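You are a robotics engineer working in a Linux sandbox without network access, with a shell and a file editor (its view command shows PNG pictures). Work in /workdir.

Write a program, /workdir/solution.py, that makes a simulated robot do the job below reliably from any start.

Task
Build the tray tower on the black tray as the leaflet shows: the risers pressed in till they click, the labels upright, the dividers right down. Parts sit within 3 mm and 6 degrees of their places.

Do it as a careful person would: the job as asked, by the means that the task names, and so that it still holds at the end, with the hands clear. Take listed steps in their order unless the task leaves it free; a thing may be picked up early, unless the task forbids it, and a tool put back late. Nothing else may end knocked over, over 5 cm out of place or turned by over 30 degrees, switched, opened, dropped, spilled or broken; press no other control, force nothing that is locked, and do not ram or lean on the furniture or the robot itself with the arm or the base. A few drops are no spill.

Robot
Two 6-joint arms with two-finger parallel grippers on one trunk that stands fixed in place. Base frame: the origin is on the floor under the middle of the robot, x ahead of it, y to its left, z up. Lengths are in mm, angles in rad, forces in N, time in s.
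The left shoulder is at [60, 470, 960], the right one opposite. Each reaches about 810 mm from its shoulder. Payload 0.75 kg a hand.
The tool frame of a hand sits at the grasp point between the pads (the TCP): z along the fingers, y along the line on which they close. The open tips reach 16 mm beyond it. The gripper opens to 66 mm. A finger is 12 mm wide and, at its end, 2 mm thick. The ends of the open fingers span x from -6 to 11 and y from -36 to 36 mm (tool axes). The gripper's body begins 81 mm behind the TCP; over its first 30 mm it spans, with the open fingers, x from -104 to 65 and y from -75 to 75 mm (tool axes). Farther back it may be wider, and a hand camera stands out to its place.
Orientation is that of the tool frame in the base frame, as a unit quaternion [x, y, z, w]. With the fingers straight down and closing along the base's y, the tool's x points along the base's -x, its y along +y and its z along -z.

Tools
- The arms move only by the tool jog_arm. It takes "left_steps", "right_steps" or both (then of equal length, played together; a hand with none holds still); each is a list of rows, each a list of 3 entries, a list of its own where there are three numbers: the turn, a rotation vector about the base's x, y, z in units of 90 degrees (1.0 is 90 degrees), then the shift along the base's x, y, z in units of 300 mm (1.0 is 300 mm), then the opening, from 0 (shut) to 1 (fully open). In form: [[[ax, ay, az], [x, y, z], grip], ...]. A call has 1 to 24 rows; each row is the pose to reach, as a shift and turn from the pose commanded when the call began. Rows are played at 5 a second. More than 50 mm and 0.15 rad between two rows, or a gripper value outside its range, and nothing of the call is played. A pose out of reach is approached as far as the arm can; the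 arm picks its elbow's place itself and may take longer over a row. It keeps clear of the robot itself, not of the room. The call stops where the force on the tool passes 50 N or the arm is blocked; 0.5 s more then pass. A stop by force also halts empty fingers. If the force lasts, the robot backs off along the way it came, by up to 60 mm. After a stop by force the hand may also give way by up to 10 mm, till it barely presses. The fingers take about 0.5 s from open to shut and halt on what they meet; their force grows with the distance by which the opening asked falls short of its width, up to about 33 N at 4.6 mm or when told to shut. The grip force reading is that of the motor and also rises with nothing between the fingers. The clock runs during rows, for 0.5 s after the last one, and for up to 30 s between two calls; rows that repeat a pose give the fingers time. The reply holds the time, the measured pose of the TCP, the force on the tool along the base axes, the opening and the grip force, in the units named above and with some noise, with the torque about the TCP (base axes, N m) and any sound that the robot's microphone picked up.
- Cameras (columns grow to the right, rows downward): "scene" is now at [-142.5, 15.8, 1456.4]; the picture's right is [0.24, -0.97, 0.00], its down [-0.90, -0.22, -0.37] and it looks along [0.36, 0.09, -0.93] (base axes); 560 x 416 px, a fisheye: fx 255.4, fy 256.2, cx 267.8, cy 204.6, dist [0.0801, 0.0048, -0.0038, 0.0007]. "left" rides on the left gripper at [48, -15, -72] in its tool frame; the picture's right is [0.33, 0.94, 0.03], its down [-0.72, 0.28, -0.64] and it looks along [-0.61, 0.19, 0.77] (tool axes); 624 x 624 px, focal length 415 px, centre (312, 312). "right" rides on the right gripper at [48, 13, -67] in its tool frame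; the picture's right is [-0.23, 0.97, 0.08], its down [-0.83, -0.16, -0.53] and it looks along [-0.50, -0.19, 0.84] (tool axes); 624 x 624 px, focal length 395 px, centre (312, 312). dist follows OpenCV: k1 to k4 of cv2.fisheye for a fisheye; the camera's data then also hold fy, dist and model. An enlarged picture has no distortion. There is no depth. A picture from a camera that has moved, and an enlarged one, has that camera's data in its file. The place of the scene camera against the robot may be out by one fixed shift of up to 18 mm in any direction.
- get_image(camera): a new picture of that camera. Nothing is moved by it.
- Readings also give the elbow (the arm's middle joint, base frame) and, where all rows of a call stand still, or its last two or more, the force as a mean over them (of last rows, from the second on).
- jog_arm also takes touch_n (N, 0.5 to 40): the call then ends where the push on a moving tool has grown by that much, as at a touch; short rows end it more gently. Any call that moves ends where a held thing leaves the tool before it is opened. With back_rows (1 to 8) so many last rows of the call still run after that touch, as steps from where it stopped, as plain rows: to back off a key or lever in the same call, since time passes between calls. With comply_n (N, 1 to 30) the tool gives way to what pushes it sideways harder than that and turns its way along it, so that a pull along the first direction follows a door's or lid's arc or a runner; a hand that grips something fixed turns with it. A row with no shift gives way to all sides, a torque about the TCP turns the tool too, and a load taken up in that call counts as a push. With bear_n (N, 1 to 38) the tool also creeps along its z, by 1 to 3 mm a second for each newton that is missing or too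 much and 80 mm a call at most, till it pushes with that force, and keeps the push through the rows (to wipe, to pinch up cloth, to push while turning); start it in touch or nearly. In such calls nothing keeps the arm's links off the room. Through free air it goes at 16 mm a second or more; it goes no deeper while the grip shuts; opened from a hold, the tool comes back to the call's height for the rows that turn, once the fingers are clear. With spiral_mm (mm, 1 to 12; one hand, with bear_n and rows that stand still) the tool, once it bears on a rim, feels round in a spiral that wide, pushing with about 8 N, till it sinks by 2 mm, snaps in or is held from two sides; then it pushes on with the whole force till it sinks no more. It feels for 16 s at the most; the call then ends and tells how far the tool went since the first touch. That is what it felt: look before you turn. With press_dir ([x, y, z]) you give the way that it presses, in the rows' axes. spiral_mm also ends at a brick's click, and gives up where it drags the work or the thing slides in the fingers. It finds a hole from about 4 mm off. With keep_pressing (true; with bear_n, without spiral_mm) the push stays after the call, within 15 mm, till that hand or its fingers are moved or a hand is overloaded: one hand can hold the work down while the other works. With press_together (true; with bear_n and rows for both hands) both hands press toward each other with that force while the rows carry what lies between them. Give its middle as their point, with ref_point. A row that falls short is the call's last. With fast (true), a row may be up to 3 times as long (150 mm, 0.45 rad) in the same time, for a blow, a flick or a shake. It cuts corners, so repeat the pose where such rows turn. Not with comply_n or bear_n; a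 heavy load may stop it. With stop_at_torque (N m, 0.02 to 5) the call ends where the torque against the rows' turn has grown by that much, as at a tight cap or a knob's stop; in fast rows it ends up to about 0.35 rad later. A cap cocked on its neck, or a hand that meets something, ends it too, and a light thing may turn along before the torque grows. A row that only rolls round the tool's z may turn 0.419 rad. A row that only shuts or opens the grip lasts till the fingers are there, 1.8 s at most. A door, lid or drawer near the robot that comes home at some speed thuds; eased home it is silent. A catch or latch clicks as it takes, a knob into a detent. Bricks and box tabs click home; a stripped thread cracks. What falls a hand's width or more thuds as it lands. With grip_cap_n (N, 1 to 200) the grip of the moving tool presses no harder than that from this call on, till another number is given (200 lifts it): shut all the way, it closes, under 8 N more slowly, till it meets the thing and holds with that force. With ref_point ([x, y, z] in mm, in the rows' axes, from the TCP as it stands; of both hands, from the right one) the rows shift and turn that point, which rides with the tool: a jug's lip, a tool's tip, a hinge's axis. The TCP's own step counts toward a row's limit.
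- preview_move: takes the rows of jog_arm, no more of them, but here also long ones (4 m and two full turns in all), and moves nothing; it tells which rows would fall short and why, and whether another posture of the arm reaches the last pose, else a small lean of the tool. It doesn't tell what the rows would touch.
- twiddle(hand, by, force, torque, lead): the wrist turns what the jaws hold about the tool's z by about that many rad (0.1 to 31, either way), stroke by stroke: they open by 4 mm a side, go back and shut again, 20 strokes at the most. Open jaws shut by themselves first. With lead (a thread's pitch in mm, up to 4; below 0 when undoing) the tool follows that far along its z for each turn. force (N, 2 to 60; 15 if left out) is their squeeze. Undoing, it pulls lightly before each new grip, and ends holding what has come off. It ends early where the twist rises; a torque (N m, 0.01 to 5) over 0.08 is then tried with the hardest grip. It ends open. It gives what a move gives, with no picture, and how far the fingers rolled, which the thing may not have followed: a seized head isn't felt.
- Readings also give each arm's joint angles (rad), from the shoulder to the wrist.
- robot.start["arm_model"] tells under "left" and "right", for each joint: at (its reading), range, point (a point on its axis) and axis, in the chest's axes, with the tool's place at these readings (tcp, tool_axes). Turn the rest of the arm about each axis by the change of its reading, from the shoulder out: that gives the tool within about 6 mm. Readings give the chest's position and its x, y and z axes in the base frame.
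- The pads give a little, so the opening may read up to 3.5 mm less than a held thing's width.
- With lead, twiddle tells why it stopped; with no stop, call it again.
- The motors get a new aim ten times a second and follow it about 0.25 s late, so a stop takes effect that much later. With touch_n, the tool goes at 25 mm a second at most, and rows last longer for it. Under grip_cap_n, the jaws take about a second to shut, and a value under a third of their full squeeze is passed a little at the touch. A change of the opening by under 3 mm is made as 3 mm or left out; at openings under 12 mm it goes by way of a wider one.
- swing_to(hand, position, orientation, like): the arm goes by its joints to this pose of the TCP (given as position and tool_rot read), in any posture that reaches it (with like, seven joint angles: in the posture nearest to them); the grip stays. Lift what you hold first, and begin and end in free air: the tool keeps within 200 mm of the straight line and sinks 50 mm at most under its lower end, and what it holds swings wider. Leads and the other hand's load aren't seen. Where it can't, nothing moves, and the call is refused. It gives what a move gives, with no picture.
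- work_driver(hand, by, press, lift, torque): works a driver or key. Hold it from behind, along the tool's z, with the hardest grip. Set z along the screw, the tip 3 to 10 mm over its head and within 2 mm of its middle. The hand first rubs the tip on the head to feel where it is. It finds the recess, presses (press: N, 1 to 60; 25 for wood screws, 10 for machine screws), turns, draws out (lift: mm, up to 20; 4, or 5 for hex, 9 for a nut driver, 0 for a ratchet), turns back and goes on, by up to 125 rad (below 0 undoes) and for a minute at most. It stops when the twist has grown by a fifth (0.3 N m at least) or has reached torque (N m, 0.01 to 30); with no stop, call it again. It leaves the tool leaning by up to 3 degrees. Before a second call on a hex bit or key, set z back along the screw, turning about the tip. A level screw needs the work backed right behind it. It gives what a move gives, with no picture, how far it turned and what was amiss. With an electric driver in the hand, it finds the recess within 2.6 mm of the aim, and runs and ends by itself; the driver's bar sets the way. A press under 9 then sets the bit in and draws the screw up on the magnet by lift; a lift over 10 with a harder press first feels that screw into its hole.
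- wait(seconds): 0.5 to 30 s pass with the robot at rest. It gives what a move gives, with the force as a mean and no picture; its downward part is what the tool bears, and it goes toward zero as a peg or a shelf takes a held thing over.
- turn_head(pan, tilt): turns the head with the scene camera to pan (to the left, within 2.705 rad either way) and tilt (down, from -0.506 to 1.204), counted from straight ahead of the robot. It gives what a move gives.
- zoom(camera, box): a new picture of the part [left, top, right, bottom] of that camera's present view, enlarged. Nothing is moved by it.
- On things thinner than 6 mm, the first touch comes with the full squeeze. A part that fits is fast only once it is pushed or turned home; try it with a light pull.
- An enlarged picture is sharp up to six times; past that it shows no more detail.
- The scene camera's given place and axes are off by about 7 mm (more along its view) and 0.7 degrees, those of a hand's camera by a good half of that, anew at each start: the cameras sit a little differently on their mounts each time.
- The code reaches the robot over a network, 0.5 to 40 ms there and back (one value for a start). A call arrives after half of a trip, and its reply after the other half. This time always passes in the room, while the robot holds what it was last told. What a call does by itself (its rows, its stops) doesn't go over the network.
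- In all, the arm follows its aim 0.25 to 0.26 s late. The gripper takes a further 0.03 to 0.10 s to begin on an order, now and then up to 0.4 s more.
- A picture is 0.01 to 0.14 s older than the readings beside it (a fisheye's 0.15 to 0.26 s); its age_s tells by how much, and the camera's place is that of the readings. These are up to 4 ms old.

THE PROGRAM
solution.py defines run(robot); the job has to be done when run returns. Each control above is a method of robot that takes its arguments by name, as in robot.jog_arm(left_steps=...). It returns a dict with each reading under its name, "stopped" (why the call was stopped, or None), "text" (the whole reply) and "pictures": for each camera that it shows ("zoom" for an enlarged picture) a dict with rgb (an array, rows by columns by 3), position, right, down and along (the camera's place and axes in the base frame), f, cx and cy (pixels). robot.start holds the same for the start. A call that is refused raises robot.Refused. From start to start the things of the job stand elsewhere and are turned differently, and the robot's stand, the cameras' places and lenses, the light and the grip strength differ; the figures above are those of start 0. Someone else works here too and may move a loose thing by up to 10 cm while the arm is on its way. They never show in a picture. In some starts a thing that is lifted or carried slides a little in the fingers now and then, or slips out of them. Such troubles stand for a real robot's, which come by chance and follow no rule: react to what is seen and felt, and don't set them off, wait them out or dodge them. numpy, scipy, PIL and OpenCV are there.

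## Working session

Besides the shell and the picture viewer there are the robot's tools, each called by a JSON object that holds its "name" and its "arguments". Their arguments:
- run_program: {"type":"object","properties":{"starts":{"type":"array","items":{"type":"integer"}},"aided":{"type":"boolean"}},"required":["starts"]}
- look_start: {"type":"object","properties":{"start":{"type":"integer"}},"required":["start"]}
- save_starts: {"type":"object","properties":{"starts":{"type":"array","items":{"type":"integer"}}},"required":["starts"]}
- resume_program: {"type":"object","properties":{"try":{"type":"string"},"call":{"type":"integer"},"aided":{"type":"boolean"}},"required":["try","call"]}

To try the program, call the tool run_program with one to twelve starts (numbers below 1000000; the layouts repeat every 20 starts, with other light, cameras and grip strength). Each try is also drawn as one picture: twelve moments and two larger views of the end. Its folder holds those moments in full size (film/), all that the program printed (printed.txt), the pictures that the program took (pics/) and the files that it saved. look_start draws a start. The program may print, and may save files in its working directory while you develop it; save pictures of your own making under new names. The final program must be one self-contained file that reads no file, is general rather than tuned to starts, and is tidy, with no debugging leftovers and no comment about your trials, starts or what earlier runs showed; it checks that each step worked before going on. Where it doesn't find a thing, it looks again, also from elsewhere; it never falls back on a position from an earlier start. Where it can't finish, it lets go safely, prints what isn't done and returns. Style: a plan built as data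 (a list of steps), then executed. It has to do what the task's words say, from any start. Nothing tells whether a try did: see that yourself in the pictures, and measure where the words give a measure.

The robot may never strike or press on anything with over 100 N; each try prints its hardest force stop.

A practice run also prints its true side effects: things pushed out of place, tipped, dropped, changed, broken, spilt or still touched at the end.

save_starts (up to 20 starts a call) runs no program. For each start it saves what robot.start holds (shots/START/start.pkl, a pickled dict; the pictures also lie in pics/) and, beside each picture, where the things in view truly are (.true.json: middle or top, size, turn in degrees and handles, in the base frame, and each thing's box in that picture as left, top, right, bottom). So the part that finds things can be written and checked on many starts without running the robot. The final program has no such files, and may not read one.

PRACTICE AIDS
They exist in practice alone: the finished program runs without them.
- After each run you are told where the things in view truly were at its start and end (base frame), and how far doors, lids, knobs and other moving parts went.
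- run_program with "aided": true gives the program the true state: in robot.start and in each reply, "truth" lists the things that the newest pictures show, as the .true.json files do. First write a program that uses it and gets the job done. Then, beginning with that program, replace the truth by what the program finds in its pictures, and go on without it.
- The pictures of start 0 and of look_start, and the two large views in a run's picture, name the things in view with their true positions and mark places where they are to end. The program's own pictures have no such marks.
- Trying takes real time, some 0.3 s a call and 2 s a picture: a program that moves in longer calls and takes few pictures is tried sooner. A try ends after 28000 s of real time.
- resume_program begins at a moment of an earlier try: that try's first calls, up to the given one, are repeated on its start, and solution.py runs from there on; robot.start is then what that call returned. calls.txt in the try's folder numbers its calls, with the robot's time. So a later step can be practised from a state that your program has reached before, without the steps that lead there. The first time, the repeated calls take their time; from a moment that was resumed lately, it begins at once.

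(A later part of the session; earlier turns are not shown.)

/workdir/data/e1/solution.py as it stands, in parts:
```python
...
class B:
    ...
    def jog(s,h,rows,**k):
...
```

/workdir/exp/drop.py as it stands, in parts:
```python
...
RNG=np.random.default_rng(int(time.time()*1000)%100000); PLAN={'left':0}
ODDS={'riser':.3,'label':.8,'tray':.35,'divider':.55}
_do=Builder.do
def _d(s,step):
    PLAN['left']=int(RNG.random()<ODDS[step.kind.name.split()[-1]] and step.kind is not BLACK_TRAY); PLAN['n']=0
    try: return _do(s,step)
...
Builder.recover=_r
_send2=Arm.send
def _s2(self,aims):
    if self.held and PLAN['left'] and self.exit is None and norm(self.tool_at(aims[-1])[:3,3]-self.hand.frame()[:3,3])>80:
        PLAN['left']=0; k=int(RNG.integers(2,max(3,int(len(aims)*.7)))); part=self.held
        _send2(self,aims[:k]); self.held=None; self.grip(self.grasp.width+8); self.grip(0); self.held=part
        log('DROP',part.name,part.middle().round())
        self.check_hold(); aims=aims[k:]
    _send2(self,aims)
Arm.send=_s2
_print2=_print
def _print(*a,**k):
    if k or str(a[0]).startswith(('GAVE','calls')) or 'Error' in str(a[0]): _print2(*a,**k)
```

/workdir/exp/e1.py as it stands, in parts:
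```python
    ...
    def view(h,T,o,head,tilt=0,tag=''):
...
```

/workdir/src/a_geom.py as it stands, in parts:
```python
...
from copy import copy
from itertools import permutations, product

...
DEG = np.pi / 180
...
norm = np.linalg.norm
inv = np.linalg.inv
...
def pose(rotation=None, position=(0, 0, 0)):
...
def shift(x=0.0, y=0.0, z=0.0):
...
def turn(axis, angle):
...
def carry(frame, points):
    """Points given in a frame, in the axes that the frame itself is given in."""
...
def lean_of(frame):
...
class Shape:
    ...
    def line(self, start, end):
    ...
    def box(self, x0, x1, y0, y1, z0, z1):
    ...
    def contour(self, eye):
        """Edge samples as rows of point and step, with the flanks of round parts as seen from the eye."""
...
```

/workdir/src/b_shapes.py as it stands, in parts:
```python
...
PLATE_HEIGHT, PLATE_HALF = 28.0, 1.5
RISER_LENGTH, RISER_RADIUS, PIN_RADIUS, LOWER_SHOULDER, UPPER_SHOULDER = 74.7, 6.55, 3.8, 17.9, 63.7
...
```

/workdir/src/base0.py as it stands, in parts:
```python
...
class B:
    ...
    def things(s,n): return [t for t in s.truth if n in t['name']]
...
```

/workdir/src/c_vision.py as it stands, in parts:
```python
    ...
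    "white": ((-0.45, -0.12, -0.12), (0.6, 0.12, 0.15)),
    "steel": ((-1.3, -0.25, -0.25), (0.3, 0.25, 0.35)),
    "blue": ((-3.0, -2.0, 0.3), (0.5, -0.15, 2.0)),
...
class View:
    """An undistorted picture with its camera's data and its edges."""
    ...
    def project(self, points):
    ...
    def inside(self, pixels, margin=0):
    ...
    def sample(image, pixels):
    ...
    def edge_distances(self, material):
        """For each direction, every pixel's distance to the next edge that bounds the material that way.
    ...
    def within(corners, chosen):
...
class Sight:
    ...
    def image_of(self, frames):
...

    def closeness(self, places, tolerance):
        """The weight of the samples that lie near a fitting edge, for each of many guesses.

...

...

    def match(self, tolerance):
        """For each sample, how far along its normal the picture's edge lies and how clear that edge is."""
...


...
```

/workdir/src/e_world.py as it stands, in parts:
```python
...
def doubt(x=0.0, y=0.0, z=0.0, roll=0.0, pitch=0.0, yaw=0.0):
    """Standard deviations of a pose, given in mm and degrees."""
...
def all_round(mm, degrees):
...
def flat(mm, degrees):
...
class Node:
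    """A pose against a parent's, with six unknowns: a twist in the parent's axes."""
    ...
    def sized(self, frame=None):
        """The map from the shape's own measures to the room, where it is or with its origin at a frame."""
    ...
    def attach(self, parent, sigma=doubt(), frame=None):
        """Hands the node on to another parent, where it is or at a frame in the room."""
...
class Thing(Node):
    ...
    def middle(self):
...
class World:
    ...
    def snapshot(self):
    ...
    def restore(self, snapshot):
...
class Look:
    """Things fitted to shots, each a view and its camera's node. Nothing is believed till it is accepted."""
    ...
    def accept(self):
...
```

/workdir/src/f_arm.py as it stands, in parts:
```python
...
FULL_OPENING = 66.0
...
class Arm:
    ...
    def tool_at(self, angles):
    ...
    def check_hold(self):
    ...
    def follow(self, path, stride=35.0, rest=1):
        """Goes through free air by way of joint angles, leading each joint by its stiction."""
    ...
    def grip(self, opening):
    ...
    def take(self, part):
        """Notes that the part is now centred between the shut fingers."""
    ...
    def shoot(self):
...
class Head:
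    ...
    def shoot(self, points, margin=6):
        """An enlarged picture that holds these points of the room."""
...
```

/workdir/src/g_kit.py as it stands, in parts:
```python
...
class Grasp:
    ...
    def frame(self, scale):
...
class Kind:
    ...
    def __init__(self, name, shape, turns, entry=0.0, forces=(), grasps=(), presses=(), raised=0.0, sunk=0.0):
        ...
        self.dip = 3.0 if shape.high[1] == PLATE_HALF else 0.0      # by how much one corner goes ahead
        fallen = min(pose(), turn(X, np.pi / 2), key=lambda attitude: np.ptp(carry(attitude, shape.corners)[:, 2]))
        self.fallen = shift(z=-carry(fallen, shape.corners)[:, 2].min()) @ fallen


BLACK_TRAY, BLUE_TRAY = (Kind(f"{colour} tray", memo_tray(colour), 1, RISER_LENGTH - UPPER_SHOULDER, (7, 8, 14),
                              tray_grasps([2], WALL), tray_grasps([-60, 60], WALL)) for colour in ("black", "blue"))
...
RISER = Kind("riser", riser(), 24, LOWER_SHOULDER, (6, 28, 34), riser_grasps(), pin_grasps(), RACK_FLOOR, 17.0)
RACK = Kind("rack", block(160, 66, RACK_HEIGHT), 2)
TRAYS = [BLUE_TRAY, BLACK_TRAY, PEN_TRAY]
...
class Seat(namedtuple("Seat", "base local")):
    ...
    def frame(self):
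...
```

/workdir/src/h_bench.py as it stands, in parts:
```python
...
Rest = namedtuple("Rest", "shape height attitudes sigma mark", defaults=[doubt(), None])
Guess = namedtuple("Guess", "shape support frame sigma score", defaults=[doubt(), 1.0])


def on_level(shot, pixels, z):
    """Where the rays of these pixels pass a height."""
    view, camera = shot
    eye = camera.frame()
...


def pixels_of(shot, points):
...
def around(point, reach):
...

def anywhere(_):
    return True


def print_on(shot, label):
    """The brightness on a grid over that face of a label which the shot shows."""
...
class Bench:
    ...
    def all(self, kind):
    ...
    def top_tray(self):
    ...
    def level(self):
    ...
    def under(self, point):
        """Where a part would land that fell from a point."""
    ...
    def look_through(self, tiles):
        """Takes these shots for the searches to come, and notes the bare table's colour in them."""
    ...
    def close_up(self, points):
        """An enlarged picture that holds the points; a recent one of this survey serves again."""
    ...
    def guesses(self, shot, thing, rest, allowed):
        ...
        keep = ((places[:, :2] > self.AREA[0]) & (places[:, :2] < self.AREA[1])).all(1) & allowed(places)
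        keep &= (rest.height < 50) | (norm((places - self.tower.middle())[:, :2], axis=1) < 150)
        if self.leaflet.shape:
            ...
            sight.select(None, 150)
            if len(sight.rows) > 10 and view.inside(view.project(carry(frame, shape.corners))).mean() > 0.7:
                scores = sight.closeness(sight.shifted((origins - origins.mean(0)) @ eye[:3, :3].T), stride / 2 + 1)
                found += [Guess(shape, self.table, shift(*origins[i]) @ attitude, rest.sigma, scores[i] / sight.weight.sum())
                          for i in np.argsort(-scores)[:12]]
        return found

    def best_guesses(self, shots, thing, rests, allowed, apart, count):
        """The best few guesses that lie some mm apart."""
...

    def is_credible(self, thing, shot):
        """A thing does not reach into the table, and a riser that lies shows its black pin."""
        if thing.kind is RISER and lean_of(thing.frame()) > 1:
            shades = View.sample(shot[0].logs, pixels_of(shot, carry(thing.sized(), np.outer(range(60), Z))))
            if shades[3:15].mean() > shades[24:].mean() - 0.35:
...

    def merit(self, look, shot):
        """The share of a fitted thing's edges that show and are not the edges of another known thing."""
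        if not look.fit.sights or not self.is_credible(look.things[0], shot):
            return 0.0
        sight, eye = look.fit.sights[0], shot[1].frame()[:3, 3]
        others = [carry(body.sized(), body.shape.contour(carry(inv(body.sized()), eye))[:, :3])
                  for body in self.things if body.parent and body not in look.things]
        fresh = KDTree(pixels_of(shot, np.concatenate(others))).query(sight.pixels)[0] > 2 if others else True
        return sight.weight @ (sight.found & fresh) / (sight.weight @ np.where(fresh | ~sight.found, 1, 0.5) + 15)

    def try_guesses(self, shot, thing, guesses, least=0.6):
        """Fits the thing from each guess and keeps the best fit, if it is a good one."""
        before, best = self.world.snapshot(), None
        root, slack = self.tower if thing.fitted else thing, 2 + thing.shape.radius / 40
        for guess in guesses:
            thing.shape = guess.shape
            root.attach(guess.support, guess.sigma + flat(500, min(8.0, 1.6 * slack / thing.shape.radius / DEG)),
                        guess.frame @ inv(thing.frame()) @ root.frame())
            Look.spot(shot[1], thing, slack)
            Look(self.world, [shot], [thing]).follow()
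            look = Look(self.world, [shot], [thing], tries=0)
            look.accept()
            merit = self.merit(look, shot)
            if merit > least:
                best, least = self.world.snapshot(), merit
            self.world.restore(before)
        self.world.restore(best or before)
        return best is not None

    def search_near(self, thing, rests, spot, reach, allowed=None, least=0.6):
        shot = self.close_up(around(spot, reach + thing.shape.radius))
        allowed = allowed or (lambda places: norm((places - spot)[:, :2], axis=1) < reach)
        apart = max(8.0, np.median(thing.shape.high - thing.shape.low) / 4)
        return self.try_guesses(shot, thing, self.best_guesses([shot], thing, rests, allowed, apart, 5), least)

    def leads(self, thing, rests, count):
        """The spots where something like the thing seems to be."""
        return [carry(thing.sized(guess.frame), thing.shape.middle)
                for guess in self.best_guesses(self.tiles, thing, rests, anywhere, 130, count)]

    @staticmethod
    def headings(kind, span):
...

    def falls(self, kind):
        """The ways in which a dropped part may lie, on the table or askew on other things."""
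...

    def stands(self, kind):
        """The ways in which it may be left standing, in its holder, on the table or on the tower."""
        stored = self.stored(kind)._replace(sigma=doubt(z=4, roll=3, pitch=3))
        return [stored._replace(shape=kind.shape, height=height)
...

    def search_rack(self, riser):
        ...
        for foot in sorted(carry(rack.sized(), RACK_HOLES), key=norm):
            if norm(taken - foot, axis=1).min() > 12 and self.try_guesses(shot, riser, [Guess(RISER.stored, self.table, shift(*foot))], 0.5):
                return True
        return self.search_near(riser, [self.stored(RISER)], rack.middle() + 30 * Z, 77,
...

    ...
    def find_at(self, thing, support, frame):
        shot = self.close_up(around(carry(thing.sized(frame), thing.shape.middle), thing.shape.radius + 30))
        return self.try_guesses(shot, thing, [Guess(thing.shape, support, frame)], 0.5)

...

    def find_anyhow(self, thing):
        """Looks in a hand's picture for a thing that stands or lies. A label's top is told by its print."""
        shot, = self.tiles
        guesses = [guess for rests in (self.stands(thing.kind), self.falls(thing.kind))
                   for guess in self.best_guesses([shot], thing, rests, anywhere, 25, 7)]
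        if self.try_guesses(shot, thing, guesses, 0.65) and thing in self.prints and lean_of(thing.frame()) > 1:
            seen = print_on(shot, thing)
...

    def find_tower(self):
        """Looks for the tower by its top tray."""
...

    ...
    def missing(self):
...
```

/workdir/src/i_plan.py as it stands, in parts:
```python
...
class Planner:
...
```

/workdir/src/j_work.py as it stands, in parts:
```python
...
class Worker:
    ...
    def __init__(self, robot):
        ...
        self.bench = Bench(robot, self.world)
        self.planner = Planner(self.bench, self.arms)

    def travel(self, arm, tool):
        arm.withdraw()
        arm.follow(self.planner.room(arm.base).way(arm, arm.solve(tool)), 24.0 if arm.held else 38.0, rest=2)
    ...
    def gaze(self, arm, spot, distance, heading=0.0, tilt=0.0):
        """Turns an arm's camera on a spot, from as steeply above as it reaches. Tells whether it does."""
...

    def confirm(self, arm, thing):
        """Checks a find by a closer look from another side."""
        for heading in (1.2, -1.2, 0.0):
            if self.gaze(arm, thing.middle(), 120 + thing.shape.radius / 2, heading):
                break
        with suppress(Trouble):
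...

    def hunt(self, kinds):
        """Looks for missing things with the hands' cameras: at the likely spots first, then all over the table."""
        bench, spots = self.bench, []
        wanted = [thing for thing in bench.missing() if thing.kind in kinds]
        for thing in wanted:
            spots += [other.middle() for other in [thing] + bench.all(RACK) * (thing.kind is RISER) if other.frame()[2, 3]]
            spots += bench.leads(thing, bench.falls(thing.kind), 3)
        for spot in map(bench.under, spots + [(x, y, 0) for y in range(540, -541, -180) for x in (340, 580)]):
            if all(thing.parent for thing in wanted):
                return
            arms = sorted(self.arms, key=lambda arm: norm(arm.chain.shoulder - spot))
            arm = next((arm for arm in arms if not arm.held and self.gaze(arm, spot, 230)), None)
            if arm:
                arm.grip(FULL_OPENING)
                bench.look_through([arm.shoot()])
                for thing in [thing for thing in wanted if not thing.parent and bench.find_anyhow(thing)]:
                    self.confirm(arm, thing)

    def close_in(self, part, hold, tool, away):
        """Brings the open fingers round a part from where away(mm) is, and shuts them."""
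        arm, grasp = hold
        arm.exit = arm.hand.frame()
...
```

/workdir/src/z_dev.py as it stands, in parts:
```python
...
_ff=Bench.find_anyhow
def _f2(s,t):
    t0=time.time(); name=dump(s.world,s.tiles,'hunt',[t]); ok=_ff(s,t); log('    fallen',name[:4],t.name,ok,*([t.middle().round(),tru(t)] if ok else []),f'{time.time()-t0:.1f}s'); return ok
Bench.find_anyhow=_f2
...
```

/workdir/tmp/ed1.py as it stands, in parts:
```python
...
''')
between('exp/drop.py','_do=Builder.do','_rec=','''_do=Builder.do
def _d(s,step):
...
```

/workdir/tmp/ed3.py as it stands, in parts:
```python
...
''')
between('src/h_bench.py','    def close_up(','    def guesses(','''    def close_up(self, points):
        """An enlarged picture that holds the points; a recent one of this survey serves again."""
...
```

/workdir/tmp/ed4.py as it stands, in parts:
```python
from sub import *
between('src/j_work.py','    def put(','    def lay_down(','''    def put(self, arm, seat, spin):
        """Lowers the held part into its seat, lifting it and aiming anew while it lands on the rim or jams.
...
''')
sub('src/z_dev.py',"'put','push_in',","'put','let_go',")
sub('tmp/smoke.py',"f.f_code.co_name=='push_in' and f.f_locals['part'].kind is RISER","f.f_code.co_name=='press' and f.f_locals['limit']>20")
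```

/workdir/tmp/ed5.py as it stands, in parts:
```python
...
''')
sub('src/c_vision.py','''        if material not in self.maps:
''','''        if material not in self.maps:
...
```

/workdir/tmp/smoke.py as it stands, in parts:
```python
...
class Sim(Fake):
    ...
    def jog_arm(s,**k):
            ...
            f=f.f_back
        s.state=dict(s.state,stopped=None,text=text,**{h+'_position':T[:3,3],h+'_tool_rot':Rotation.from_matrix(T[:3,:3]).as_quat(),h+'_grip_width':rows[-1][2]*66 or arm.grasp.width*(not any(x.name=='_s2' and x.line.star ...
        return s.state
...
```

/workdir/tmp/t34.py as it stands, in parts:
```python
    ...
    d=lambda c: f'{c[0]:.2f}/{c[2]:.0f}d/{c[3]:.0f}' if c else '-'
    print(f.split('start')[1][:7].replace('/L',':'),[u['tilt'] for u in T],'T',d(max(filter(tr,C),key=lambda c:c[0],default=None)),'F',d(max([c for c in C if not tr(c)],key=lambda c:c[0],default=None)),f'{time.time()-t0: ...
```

View /tmp/v.png

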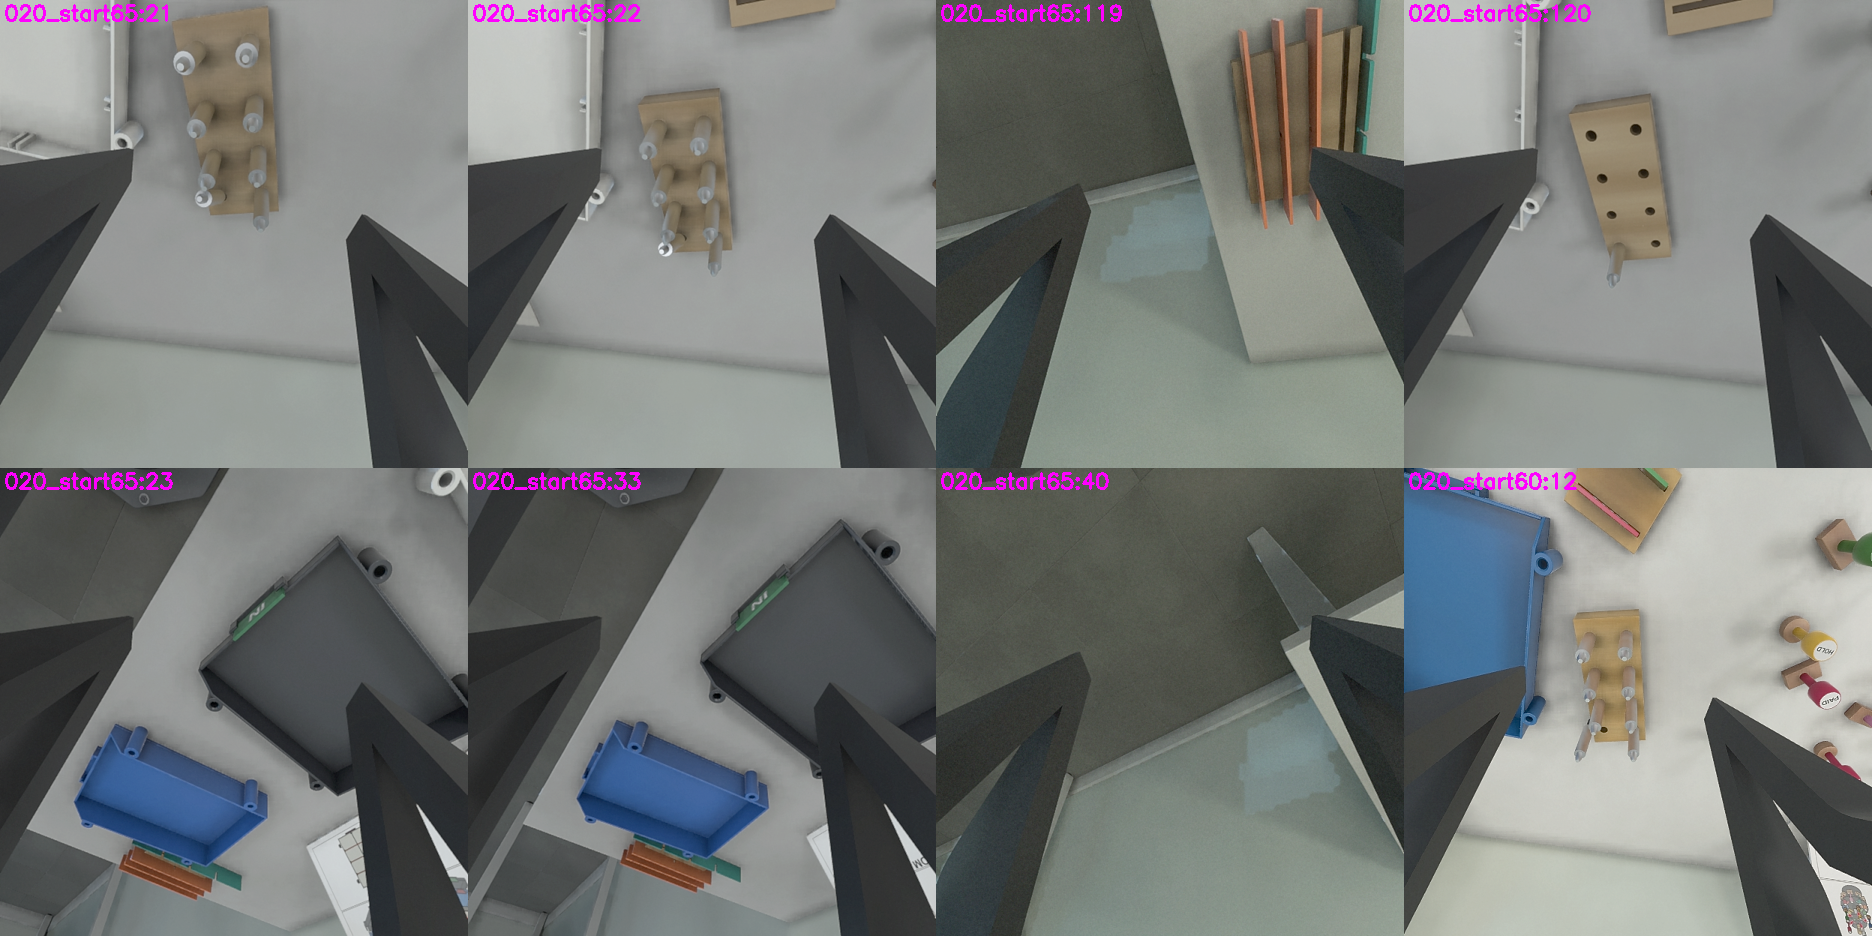

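```bash
cd /workdir && cat > tmp/ed6.py <<'EOF'
from sub import *
sub('src/g_kit.py','''        fallen = min(pose(), turn(X, np.pi / 2), key=lambda attitude: np.ptp(carry(attitude, shape.corners)[:, 2]))
        self.fallen = shift(z=-carry(fallen, shape.corners)[:, 2].min()) @ fallen
''','''
    def toppled(self, lean):
        """The attitude after a fall to one side by so many degrees, with the lowest corner at height 0."""
        return shift(z=-carry(turn(X, lean * DEG), self.shape.corners)[:, 2].min()) @ turn(X, lean * DEG)
''')
between('src/h_bench.py','    def falls(','    def stands(','''    def falls(self, kind, leans=(90,)):
        """The ways in which a dropped part may lie or lean, on the table or on other things. Trays stay flat."""
        top = self.top_tray().frame()[2, 3] - self.level() + (100 if kind in TRAYS else 50)
        return [Rest(kind.shape, height, [heading @ kind.toppled(lean) for heading in self.headings(kind, 2 * np.pi)],
                     doubt(z=12, roll=9, pitch=9), ("black", 9 * Z) * (kind is RISER))
                for height, lean in product(np.arange(0, top, 28), (0,) if kind in TRAYS else leans)]

''')
sub('src/h_bench.py','''        guesses = [guess for rests in (self.stands(thing.kind), self.falls(thing.kind))
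                   for guess in self.best_guesses([shot], thing, rests, anywhere, 25, 7)]
''','''        kind, eye = thing.kind, shot[1].frame()[:3, 3]
        guesses = [guess for rests in (self.stands(kind), self.falls(kind), self.falls(kind, (22, 45, 68)))
                   for guess in self.best_guesses([shot], thing, rests, within(eye, 330), 25, 7)]
''')
sub('src/h_bench.py','lean_of(thing.frame()) > 1:\n            seen','lean_of(thing.frame()) > 0.6:\n            seen')
sub('src/h_bench.py','''def anywhere(_):
    return True
''','''def within(spot, reach):
    """A test for places that lie, seen from above, within reach of a spot."""
    return lambda places: norm((places - spot)[:, :2], axis=1) < reach
''')
sub('src/h_bench.py','''(norm((places - self.tower.middle())[:, :2], axis=1) < 150)''','''within(self.tower.middle(), 150)(places)''')
sub('src/h_bench.py','''        allowed = allowed or (lambda places: norm((places - spot)[:, :2], axis=1) < reach)
''','''        allowed = allowed or within(spot, reach)
''')
sub('src/h_bench.py','rests, anywhere, 130, count)','rests, within(0, np.inf), 130, count)')
between('src/j_work.py','    def hunt(','    def close_in(','''    def hunt(self, kinds):
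        """Looks for missing things with the hands' cameras: at the likely spots first, then all over the table."""
        bench, views = self.bench, []
        wanted = [thing for thing in bench.missing() if thing.kind in kinds]
        for thing in wanted:
            known = [other for other in [thing] + bench.all(RACK) * (thing.kind is RISER) if other.frame()[2, 3]]
            views += product([other.middle() for other in known], (0, 1.3, -1.3))
            views += product(bench.leads(thing, bench.falls(thing.kind), 3), [0])
        views.sort(key=lambda view: abs(view[1]))
        for spot, heading in views + [((x, y, 0), 0) for y in range(540, -541, -180) for x in (340, 580)]:
            if all(thing.parent for thing in wanted):
                return
            arms = sorted((arm for arm in self.arms if not arm.held), key=lambda arm: norm(arm.chain.shoulder - spot))
            arm = next((arm for arm in arms if self.gaze(arm, bench.under(spot), 230, heading)), None)
            if arm:
                arm.grip(FULL_OPENING)
                bench.look_through([arm.shoot()])
                for thing in [thing for thing in wanted if not thing.parent and bench.find_anyhow(thing)]:
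                    self.confirm(arm, thing, heading)

''')
sub('src/j_work.py','''    def confirm(self, arm, thing):
        """Checks a find by a closer look from another side."""
        for heading in (1.2, -1.2, 0.0):
            if self.gaze(arm, thing.middle(), 120 + thing.shape.radius / 2, heading):
''','''    def confirm(self, arm, thing, heading):
        """Checks a find by a closer look, if it can be from another heading."""
        for other in (0, -heading, heading) if heading else (1.2, -1.2, 0):
            if self.gaze(arm, thing.middle(), 120 + thing.shape.radius / 2, other):
''')
between('exp/drop.py','_send2=Arm.send','_print2=','''_send2=Arm.send
def _s2(self,aims):
    who=[x.name for x in traceback.extract_stack()]
    lifting='pick' in who and PLAN['left']==1
    if self.held and PLAN['left'] and (lifting or self.exit is None and norm(self.tool_at(aims[-1])[:3,3]-self.hand.frame()[:3,3])>80):
        PLAN['left']=0; k=int(RNG.integers(3,len(aims))) if lifting else int(min(20,RNG.random()**1.7*len(aims)*.8)); part=self.held; self.held=None
        spy=self.robot; jog=spy.jog_arm; n=self.name+'_steps'
        spy.jog_arm=lambda **a: jog(**{n:[[r[0],r[1],(self.grasp.width+8)/66*(i>=k)] for i,r in enumerate(a[n])]})
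        try: _send2(self,(aims+aims[-1:]*3)[:k+3])
        finally: del spy.jog_arm
        self.grip(0); self.held=part
        log('DROP',part.name,part.middle().round(),'lift'*lifting)
        self.check_hold(); aims=aims[k+3:] or aims[-1:]
    _send2(self,aims)
Arm.send=_s2
''')
sub('exp/drop.py',"ODDS={'riser':.3,'label':.8,'tray':.35,'divider':.55}","ODDS={'riser':.45,'label':.9,'tray':.4,'divider':.6}")
sub('exp/drop.py',"and step.kind is not BLACK_TRAY); PLAN","and step.kind is not BLACK_TRAY)*(1+int(RNG.random()<.7)); PLAN")
sub('tmp/smoke.py',"not any(x.name=='_s2' and x.line.startswith('_send2(self,aims[:k]') for x in traceback.extract_stack())","not any(x.name=='_s2' and x.line.startswith('self.grip(0)') for x in traceback.extract_stack())")
EOF
cd tmp && python ed6.py && export OMP_NUM_THREADS=1 OPENBLAS_NUM_THREADS=1 && cat > t42.py <<'EOF'
"""find_anyhow on given dumps, drawn"""
from bld import *
_m=Bench.merit; C=[]
def m(s,look,shot):
    v=_m(s,look,shot); t=look.things[0]; C.append((v,t.middle(),lean_of(t.frame())/DEG,look)); return v
Bench.merit=m
ims=[]
for a in sys.argv[2:]:
    r,k=a.split(':'); B=L(f'{sys.argv[1]}_start{r}',int(k)); t=B.seen[0]; b=B.bench; v,c=B.shots[0]
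    b.colour=np.array([130.,130,130]); b.look_through(B.shots); C.clear(); t0=time.time(); ok=b.find_anyhow(t); C.sort(key=lambda c:-c[0])
    print(a,t.name,f'{time.time()-t0:.0f}s',*[f'{c[0]:.2f}/{c[2]:.0f}d@{c[1].round()}' for c in C[:3]])
    im=np.ascontiguousarray(np.uint8(255*(v.rgb[:,:,::-1]/255)**.7))
    if C and C[0][3].fit.sights:
        s=C[0][3].fit.sights[0]
        for p,f in zip(s.pixels,s.found): cv2.circle(im,tuple(np.int32(p*16)),12,(0,255,0) if f else (0,0,255),-1,cv2.LINE_AA,4)
    im=cv2.resize(im,(468,468),interpolation=cv2.INTER_AREA); cv2.putText(im,a,(4,20),0,.7,(255,0,255),2); ims.append(im)
while len(ims)%4: ims.append(0*ims[0])
cv2.imwrite('/tmp/v.png',np.vstack([np.hstack(ims[i:i+4]) for i in range(0,len(ims),4)]))
EOF
python t42.py 020 65:21 65:22 65:120 60:12 65:23 65:33 65:40 65:38
```

```text
65:21 riser 2s 0.60/3d@[484. 514. 788.] 0.52/2d@[445. 498. 797.] 0.41/2d@[505. 479. 788.]
65:22 riser 2s 0.52/45d@[408. 394. 793.] 0.52/93d@[388. 379. 758.] 0.48/21d@[397. 407. 830.]
65:120 riser 2s 0.77/0d@[526. 483. 795.] 0.71/32d@[409. 395. 784.] 0.42/2d@[334. 469. 788.]
60:12 riser 5s 0.83/3d@[679. 496. 791.] 0.57/4d@[545. 699. 793.] 0.49/2d@[447. 646. 783.]
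65:23 riser 13s 0.35/2d@[ 358. -173.  798.] 0.25/1d@[347.  15. 789.] 0.25/3d@[ 352. -152.  797.]
65:33 riser 12s 0.40/2d@[ 354. -184.  798.] 0.37/1d@[254. 104. 796.] 0.29/0d@[ 343. -150.  797.]
65:40 riser 3s 0.64/3d@[ 524. -436.  796.] 0.57/3d@[ 500. -441.  797.] 0.46/5d@[ 193. -528.  788.]
65:38 riser 16s 0.80/42d@[ 517. -322.  811.] 0.80/24d@[ 516. -322.  812.] 0.75/75d@[ 517. -321.  808.]
```

```bash
cd /workdir/tmp && python - <<'EOF'
import pickle,cv2,numpy as np,glob
ims=[]
for f,k,box in(('020_start65/L021',0,(225,175,385,335)),('020_start65/L022',0,(210,230,370,390)),('020_start65/L020',0,(0,220,160,380)),('020_start65/L020',1,(250,150,410,310))):
    D=pickle.load(open(glob.glob(f'/workdir/runs/{f}*.pkl')[0],'rb')); im=cv2.imdecode(D['shots'][k]['png'],1)[box[1]:box[3],box[0]:box[2],::-1]
    ims.append(cv2.resize(np.uint8(255*(im/255)**.8),(468,468),interpolation=cv2.INTER_CUBIC))
a=cv2.imread('/tmp/v.png')
cv2.imwrite('/tmp/v.png',np.vstack([np.hstack(ims),np.hstack([a[:468,936:],a[468:,936:]])]))
EOF
```

```text
(no output)
```

View /tmp/v.png

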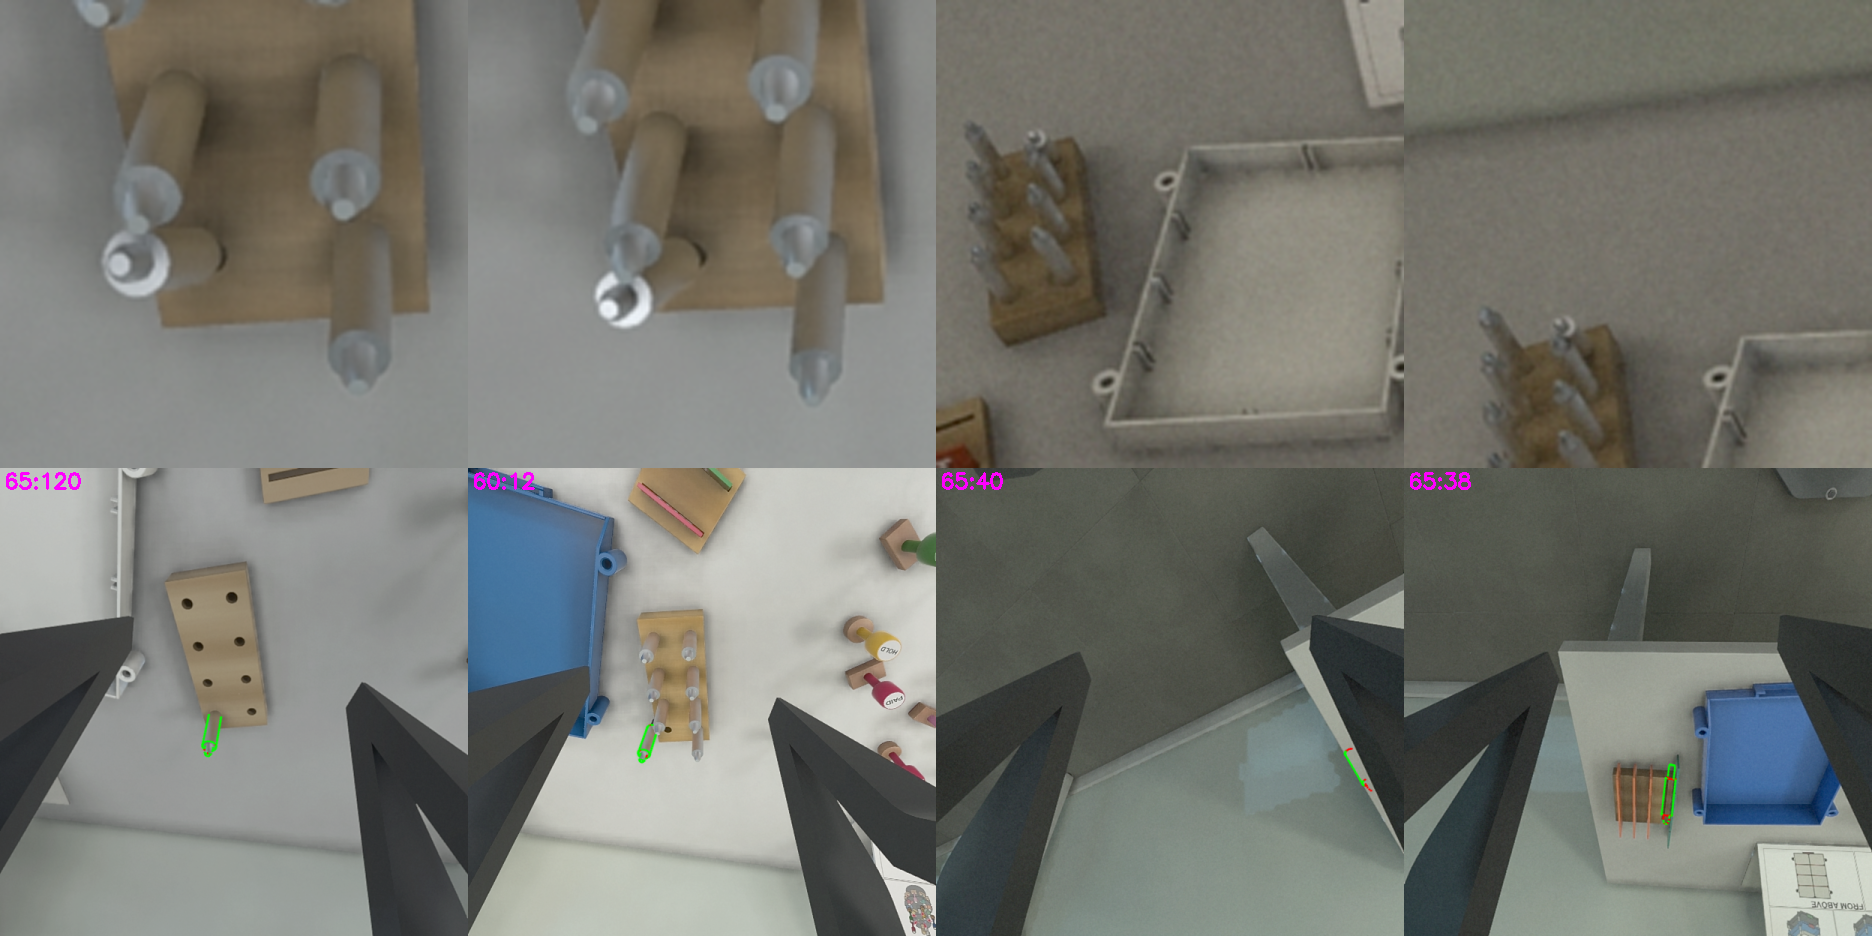

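```bash
cd /workdir && cat > tmp/ed7.py <<'EOF'
from sub import *
sub('src/h_bench.py','Guess = namedtuple("Guess", "shape support frame sigma score"','Guess = namedtuple("Guess", "camera shape support frame sigma score"')
between('src/h_bench.py','''            if len(sight.rows) > 10 and view.inside''','    def best_guesses(','''            if len(sight.rows) > 10 and view.inside(view.project(carry(frame, shape.corners))).mean() > 0.7:
                for i, score in sight.best_shifts((origins - origins.mean(0)) @ eye[:3, :3].T, stride / 2 + 1):
                    found.append(Guess(shot[1], shape, self.table, shift(*origins[i]) @ attitude, rest.sigma, score))
        return found

''')
between('src/c_vision.py','    def closeness(','    def match(','''    def closeness(self, places, tolerance, most=250):
        """The weight of the samples that lie near a fitting edge, for each of many guesses.

        places(chosen, axis) gives a pixel coordinate for each guess and each chosen sample.
        """
        view, total = self.view, 0.0
        worth = np.float32(1 / (1 + (np.arange(256) / 2 / tolerance) ** 2))
        worth[255] = 0.25
        stride = max(1, len(self.rows) // most)
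        for material in np.unique(self.tint):
            chosen = np.nonzero(self.tint == material)[0][::stride]
            maps = view.edge_distances(material)
            index = self.directions()[chosen] % len(maps)
            for axis in (1, 0):
                at = np.clip(places(chosen, axis) + 0.5, 0, int(view.size[axis]) - 1)
                index = index * np.int32(view.size[axis]) + at.astype(np.int32)
            total = total + worth.take(maps.take(index)) @ np.float32(self.weight[chosen]) * stride
        return total

    def directions(self):
        return np.int32(np.round(np.arctan2(self.normals[:, 1], self.normals[:, 0]) * View.BINS / (2 * np.pi)))

    def stepped(self, steps):
        """The places of the samples after small steps in the unknowns."""
        steps, motion, pixels = np.float32(steps), np.float32(self.motion), np.float32(self.pixels)
        return lambda chosen, axis: steps @ motion[chosen, axis].T + pixels[chosen, axis]

    def best_shifts(self, shifts, tolerance):
        """Which of many shifts along the camera's axes lay the samples best on edges, and how well."""
        def places(chosen, axis):
            across, ahead = (points[chosen, k] + shifts[best, k, None] for k in (axis, 2))
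            return across / ahead * self.view.focal + float(self.view.centre[axis])

        points, _, self.normals, _ = self.image_of(self.arrange(None))
        points, shifts, best = np.float32(points), np.float32(shifts), np.arange(len(shifts))
        for most, kept in ((25, 300), (250, 12)):
            scores = self.closeness(places, tolerance, most) / self.weight.sum()
            order = np.argsort(-scores)[:kept]
            best = best[order]
        return zip(best, scores[order])

''')
between('src/h_bench.py','    def merit(','    def leads(','''    def merit(self, look, shot):
        """The share of a fitted thing's edges that show in a shot and are not the edges of another known thing.

        Edges of a rare direction count for more, since long sides fit almost anywhere.
        """
        sight, eye = next((s for s in look.fit.sights if s.view is shot[0]), None), shot[1].frame()[:3, 3]
        if not sight or not self.is_credible(look.things[0], shot):
            return 0.0
        others = [carry(body.sized(), body.shape.contour(carry(inv(body.sized()), eye))[:, :3])
                  for body in self.things if body.parent and body not in look.things]
        fresh = KDTree(pixels_of(shot, np.concatenate(others))).query(sight.pixels)[0] > 2 if others else True
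        directions = sight.directions() % (View.BINS // 2)
        weight = sight.weight / np.sqrt(np.bincount(directions, sight.weight)[directions] + 10)
        return weight @ (sight.found & fresh) / (weight @ np.where(fresh | ~sight.found, 1, 0.5) + 2)

    def try_guesses(self, shots, thing, guesses, least=0.6):
        """Fits the thing from each guess and keeps the best fit, if it is a good one."""
        before, best = self.world.snapshot(), None
        root, slack = self.tower if thing.fitted else thing, 2 + thing.shape.radius / 40
        for guess in guesses:
            thing.shape = guess.shape
            root.attach(guess.support, guess.sigma + flat(500, min(8.0, 1.6 * slack / thing.shape.radius / DEG)),
                        guess.frame @ inv(thing.frame()) @ root.frame())
            Look.spot(guess.camera, thing, slack)
            Look(self.world, shots, [thing]).follow()
            look = Look(self.world, shots, [thing], tries=0)
            look.accept()
            merit = np.mean([self.merit(look, shot) for shot in shots])
            if merit > least:
                best, least = self.world.snapshot(), merit
            self.world.restore(before)
        self.world.restore(best or before)
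        return best is not None

    def search_near(self, thing, rests, spot, reach, allowed=None, least=0.6):
        shots = [self.close_up(around(spot, reach + thing.shape.radius))]
        apart = max(8.0, np.median(thing.shape.high - thing.shape.low) / 4)
        guesses = self.best_guesses(shots, thing, rests, allowed or within(spot, reach), apart, 5)
        return self.try_guesses(shots, thing, guesses, least)

''')
sub('src/h_bench.py','''            if norm(taken - foot, axis=1).min() > 12 and self.try_guesses(shot, riser, [Guess(RISER.stored, self.table, shift(*foot))], 0.5):
''','''            guess = Guess(shot[1], RISER.stored, self.table, shift(*foot))
            if norm(taken - foot, axis=1).min() > 12 and self.try_guesses([shot], riser, [guess], 0.5):
''')
sub('src/h_bench.py','self.try_guesses(shot, thing, [Guess(thing.shape, support, frame)], 0.5)','self.try_guesses([shot], thing, [Guess(shot[1], thing.shape, support, frame)], 0.5)')
between('src/h_bench.py','    def find_anyhow(','    def find_tower(','''    def find_anyhow(self, thing, spot):
        """Looks round a spot for a thing that stands, lies or leans. A label's top is told by its print."""
        kind, near = thing.kind, within(spot, 130)
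        guesses = [guess for shot in self.tiles for rests in (self.stands(kind), self.falls(kind), self.falls(kind, (20, 42, 66)))
                   for guess in self.best_guesses([shot], thing, rests, near, 25, 6)]
        if self.try_guesses(self.tiles, thing, guesses, 0.55) and thing in self.prints and lean_of(thing.frame()) > 0.6:
            seen = sum(print_on(shot, thing) for shot in self.tiles)
            if np.vdot(seen - seen[::-1], self.prints[thing]) < 0:
                thing.attach(self.table, all_round(2, 4), thing.frame() @ shift(z=PLATE_HEIGHT * thing.scale) @ turn(Y, np.pi))

''')
sub('src/h_bench.py','''doubt(z=12, roll=9, pitch=9), ("black", 9 * Z) * (kind is RISER))
''','''doubt(z=12, roll=9, pitch=9), (RISER_FOOT if lean > 60 else RISER_HEAD) * (kind is RISER))
''')
sub('src/h_bench.py','''_replace(sigma=doubt(z=4, roll=3, pitch=3))''','''_replace(sigma=doubt(z=4, roll=3, pitch=3), mark=RISER_HEAD * (kind is RISER))''')
sub('src/h_bench.py','''

def on_level(''','''RISER_FOOT, RISER_HEAD = ("black", LOWER_SHOULDER / 2 * Z), ("steel", UPPER_SHOULDER * Z)


def on_level(''')
sub('src/c_vision.py','(0.3, 0.25, 0.35)','(0.6, 0.25, 0.35)')
between('src/j_work.py','    def confirm(','    def close_in(','''    def examine(self, spot, headings):
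        """Two pictures of a spot from different sides, or fewer where no free hand gets there."""
        arms, shots = sorted(self.arms, key=lambda arm: norm(arm.chain.shoulder - spot)), []
        for arm, heading in product(arms, headings):
            if len(shots) < 2 and not arm.held and self.gaze(arm, spot, 210, heading):
                if arm.opening < FULL_OPENING:
                    arm.grip(FULL_OPENING)
                (view, camera), vantage = arm.shoot(), self.vantages[len(shots)]
                vantage.attach(arm.base, all_round(0.7, 0.15), camera.frame())
                shots.append((view, vantage))
        return shots

    def hunt(self, kinds):
        """Looks for missing things with the hands' cameras: at the likely spots first, then all over the table."""
        bench, spots, headings = self.bench, [], next(self.headings)
        wanted = [thing for thing in bench.missing() if thing.kind in kinds]
        for thing in wanted:
            spots += [other.middle() for other in [thing] + bench.all(RACK) * (thing.kind is RISER) if other.frame()[2, 3]]
            spots += bench.leads(thing, bench.falls(thing.kind), 2)
        grid = product((320, 490, 660), range(-510, 600, 170), [0])
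        for spot in spots + sorted(grid, key=lambda spot: norm((spots or [0 * Z])[0] - spot)):
            wanted = [thing for thing in wanted if not thing.parent]
            shots = self.examine(bench.under(spot), headings) if wanted else []
            if len(shots) == 2:
                bench.look_through(shots)
                for thing in wanted:
                    bench.find_anyhow(thing, spot)

''')
sub('src/j_work.py','''        self.planner = Planner(self.bench, self.arms)
''','''        self.planner = Planner(self.bench, self.arms)
        self.vantages = [Node(self.world, None, pose()) for _ in range(2)]
        self.headings = cycle([(0.9, -0.9), (0.0, 1.9), (-1.9, -0.2)])
''')
sub('src/a_geom.py','import permutations','import cycle, permutations')
sub('src/z_dev.py','def _f2(s,t):','def _f2(s,t,spot):')
sub('src/z_dev.py',"ok=_ff(s,t); log(","_ff(s,t,spot); ok=t.parent is not None; log(")
for f in('t42.py','t34.py'):
    sub('tmp/'+f,'ok=b.find_anyhow(t)','b.find_anyhow(t,on_level(B.shots[0],np.array([[312.,260]]),b.level())[0])')
EOF
cd tmp && python ed7.py && export OMP_NUM_THREADS=1 OPENBLAS_NUM_THREADS=1 && (python t42.py 020 65:21 65:22 65:120 60:12 65:23 65:33 65:40 65:38 & python t34.py riser '018_start4?' > /tmp/o1; wait; cat /tmp/o1 | sed 's/ \[\] T -//g; s/ [0-9]s |/;/g' | cut -c1-2500)
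```

```text
Traceback (most recent call last):
  File "/workdir/tmp/t42.py", line 10, in <module>
    b.colour=np.array([130.,130,130]); b.look_through(B.shots); C.clear(); t0=time.time(); b.find_anyhow(t,on_level(B.shots[0],np.array([[312.,260]]),b.level())[0]); C.sort(key=lambda c:-c[0])
                                                                                           ~~~~~~~~~~~~~^^^^^^^^^^^^^^^^^^^^^^^^^^^^^^^^^^^^^^^^^^^^^^^^^^^^^^^^^^^^
  File "/workdir/src/h_bench.py", line 247, in find_anyhow
    if self.try_guesses(self.tiles, thing, guesses, 0.55) and thing in self.prints and lean_of(thing.frame()) > 0.6:
       ~~~~~~~~~~~~~~~~^^^^^^^^^^^^^^^^^^^^^^^^^^^^^^^^^^
  File "/workdir/src/h_bench.py", line 169, in try_guesses
    Look(self.world, shots, [thing]).follow()
    ~~~~~~~~~~~~~~~~~~~~~~~~~~~~~~~~~~~~~~~^^
  File "/workdir/src/e_world.py", line 212, in follow
    self.world.correct(self.gain @ self.fit.x)
    ~~~~~~~~~~~~~~~~~~^^^^^^^^^^^^^^^^^^^^^^^^
  File "/workdir/src/e_world.py", line 154, in correct
    node.correct(step[node.span])
    ~~~~~~~~~~~~^^^^^^^^^^^^^^^^^
  File "/workdir/src/e_world.py", line 62, in correct
    self.local = nudged(self.local, np.r_[step[:3] / (self.parent.scale if self.parent else 1), step[3:]])
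                 ~~~~~~^^^^^^^^^^^^^^^^^^^^^^^^^^^^^^^^^^^^^^^^^^^^^^^^^^^^^^^^^^^^^^^^^^^^^^^^^^^^^^^^^^^
  File "/workdir/src/a_geom.py", line 53, in nudged
    return pose(rotation_of(twist[3:]) @ frame[:3, :3], frame[:3, 3] + twist[:3])
                ~~~~~~~~~~~^^^^^^^^^^^
  File "/workdir/src/a_geom.py", line 31, in rotation_of
    return cv2.Rodrigues(np.array(vector, float))[0]
           ~~~~~~~~~~~~~^^^^^^^^^^^^^^^^^^^^^^^^^
cv2.error: OpenCV(4.12.0) /io/opencv/modules/calib3d/src/calibration_base.cpp:131: error: (-2:Unspecified error) in function 'void cv::Rodrigues(cv::InputArray, cv::OutputArray, cv::OutputArray)'
> Input matrix must be 1x3 or 3x1 for a rotation vector, or 3x3 for a rotation matrix:
>     '((srcSz == Size(3, 1) || srcSz == Size(1, 3)) && srccn == 1) || (srcSz == Size(1, 1) && srccn == 3) || (srcSz == Size(3, 3) && srccn == 1)'
> where
>     'srcSz' is [1 x 0]

Traceback (most recent call last):
  File "/workdir/tmp/t34.py", line 10, in <module>
    b.colour=np.array([130.,130,130]); b.look_through(B.shots); C.clear(); t0=time.time(); b.find_anyhow(t,on_level(B.shots[0],np.array([[312.,260]]),b.level())[0])
                                                                                           ~~~~~~~~~~~~~^^^^^^^^^^^^^^^^^^^^^^^^^^^^^^^^^^^^^^^^^^^^^^^^^^^^^^^^^^^^
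  File "/workdir/src/h_bench.py", line 247, in find_anyhow
    if self.try_guesses(self.tiles, thing, guesses, 0.55) and thing in self.prints and lean_of(thing.frame()) > 0.6:
       ~~~~~~~~~~~~~~~~^^^^^^^^^^^^^^^^^^^^^^^^^^^^^^^^^^
  File "/workdir/src/h_bench.py", line 169, in try_guesses
    Look(self.world, shots, [thing]).follow()
    ~~~~~~~~~~~~~~~~~~~~~~~~~~~~~~~~~~~~~~~^^
  File "/workdir/src/e_world.py", line 212, in follow
    self.world.correct(self.gain @ self.fit.x)
    ~~~~~~~~~~~~~~~~~~^^^^^^^^^^^^^^^^^^^^^^^^
  File "/workdir/src/e_world.py", line 154, in correct
    node.correct(step[node.span])
    ~~~~~~~~~~~~^^^^^^^^^^^^^^^^^
  File "/workdir/src/e_world.py", line 62, in correct
    self.local = nudged(self.local, np.r_[step[:3] / (self.parent.scale if self.parent else 1), step[3:]])
                 ~~~~~~^^^^^^^^^^^^^^^^^^^^^^^^^^^^^^^^^^^^^^^^^^^^^^^^^^^^^^^^^^^^^^^^^^^^^^^^^^^^^^^^^^^
  File "/workdir/src/a_geom.py", line 53, in nudged
    return pose(rotation_of(twist[3:]) @ frame[:3, :3], frame[:3, 3] + twist[:3])
                ~~~~~~~~~~~^^^^^^^^^^^
  File "/workdir/src/a_geom.py", line 31, in rotation_of
    return cv2.Rodrigues(np.array(vector, float))[0]
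           ~~~~~~~~~~~~~^^^^^^^^^^^^^^^^^^^^^^^^^
cv2.error: OpenCV(4.12.0) /io/opencv/modules/calib3d/src/calibration_base.cpp:131: error: (-2:Unspecified error) in function 'void cv::Rodrigues(cv::InputArray, cv::OutputArray, cv::OutputArray)'
> Input matrix must be 1x3 or 3x1 for a rotation vector, or 3x3 for a rotation matrix:
>     '((srcSz == Size(3, 1) || srcSz == Size(1, 3)) && srccn == 1) || (srcSz == Size(1, 1) && srccn == 3) || (srcSz == Size(3, 3) && srccn == 1)'
> where
>     'srcSz' is [1 x 0]
```

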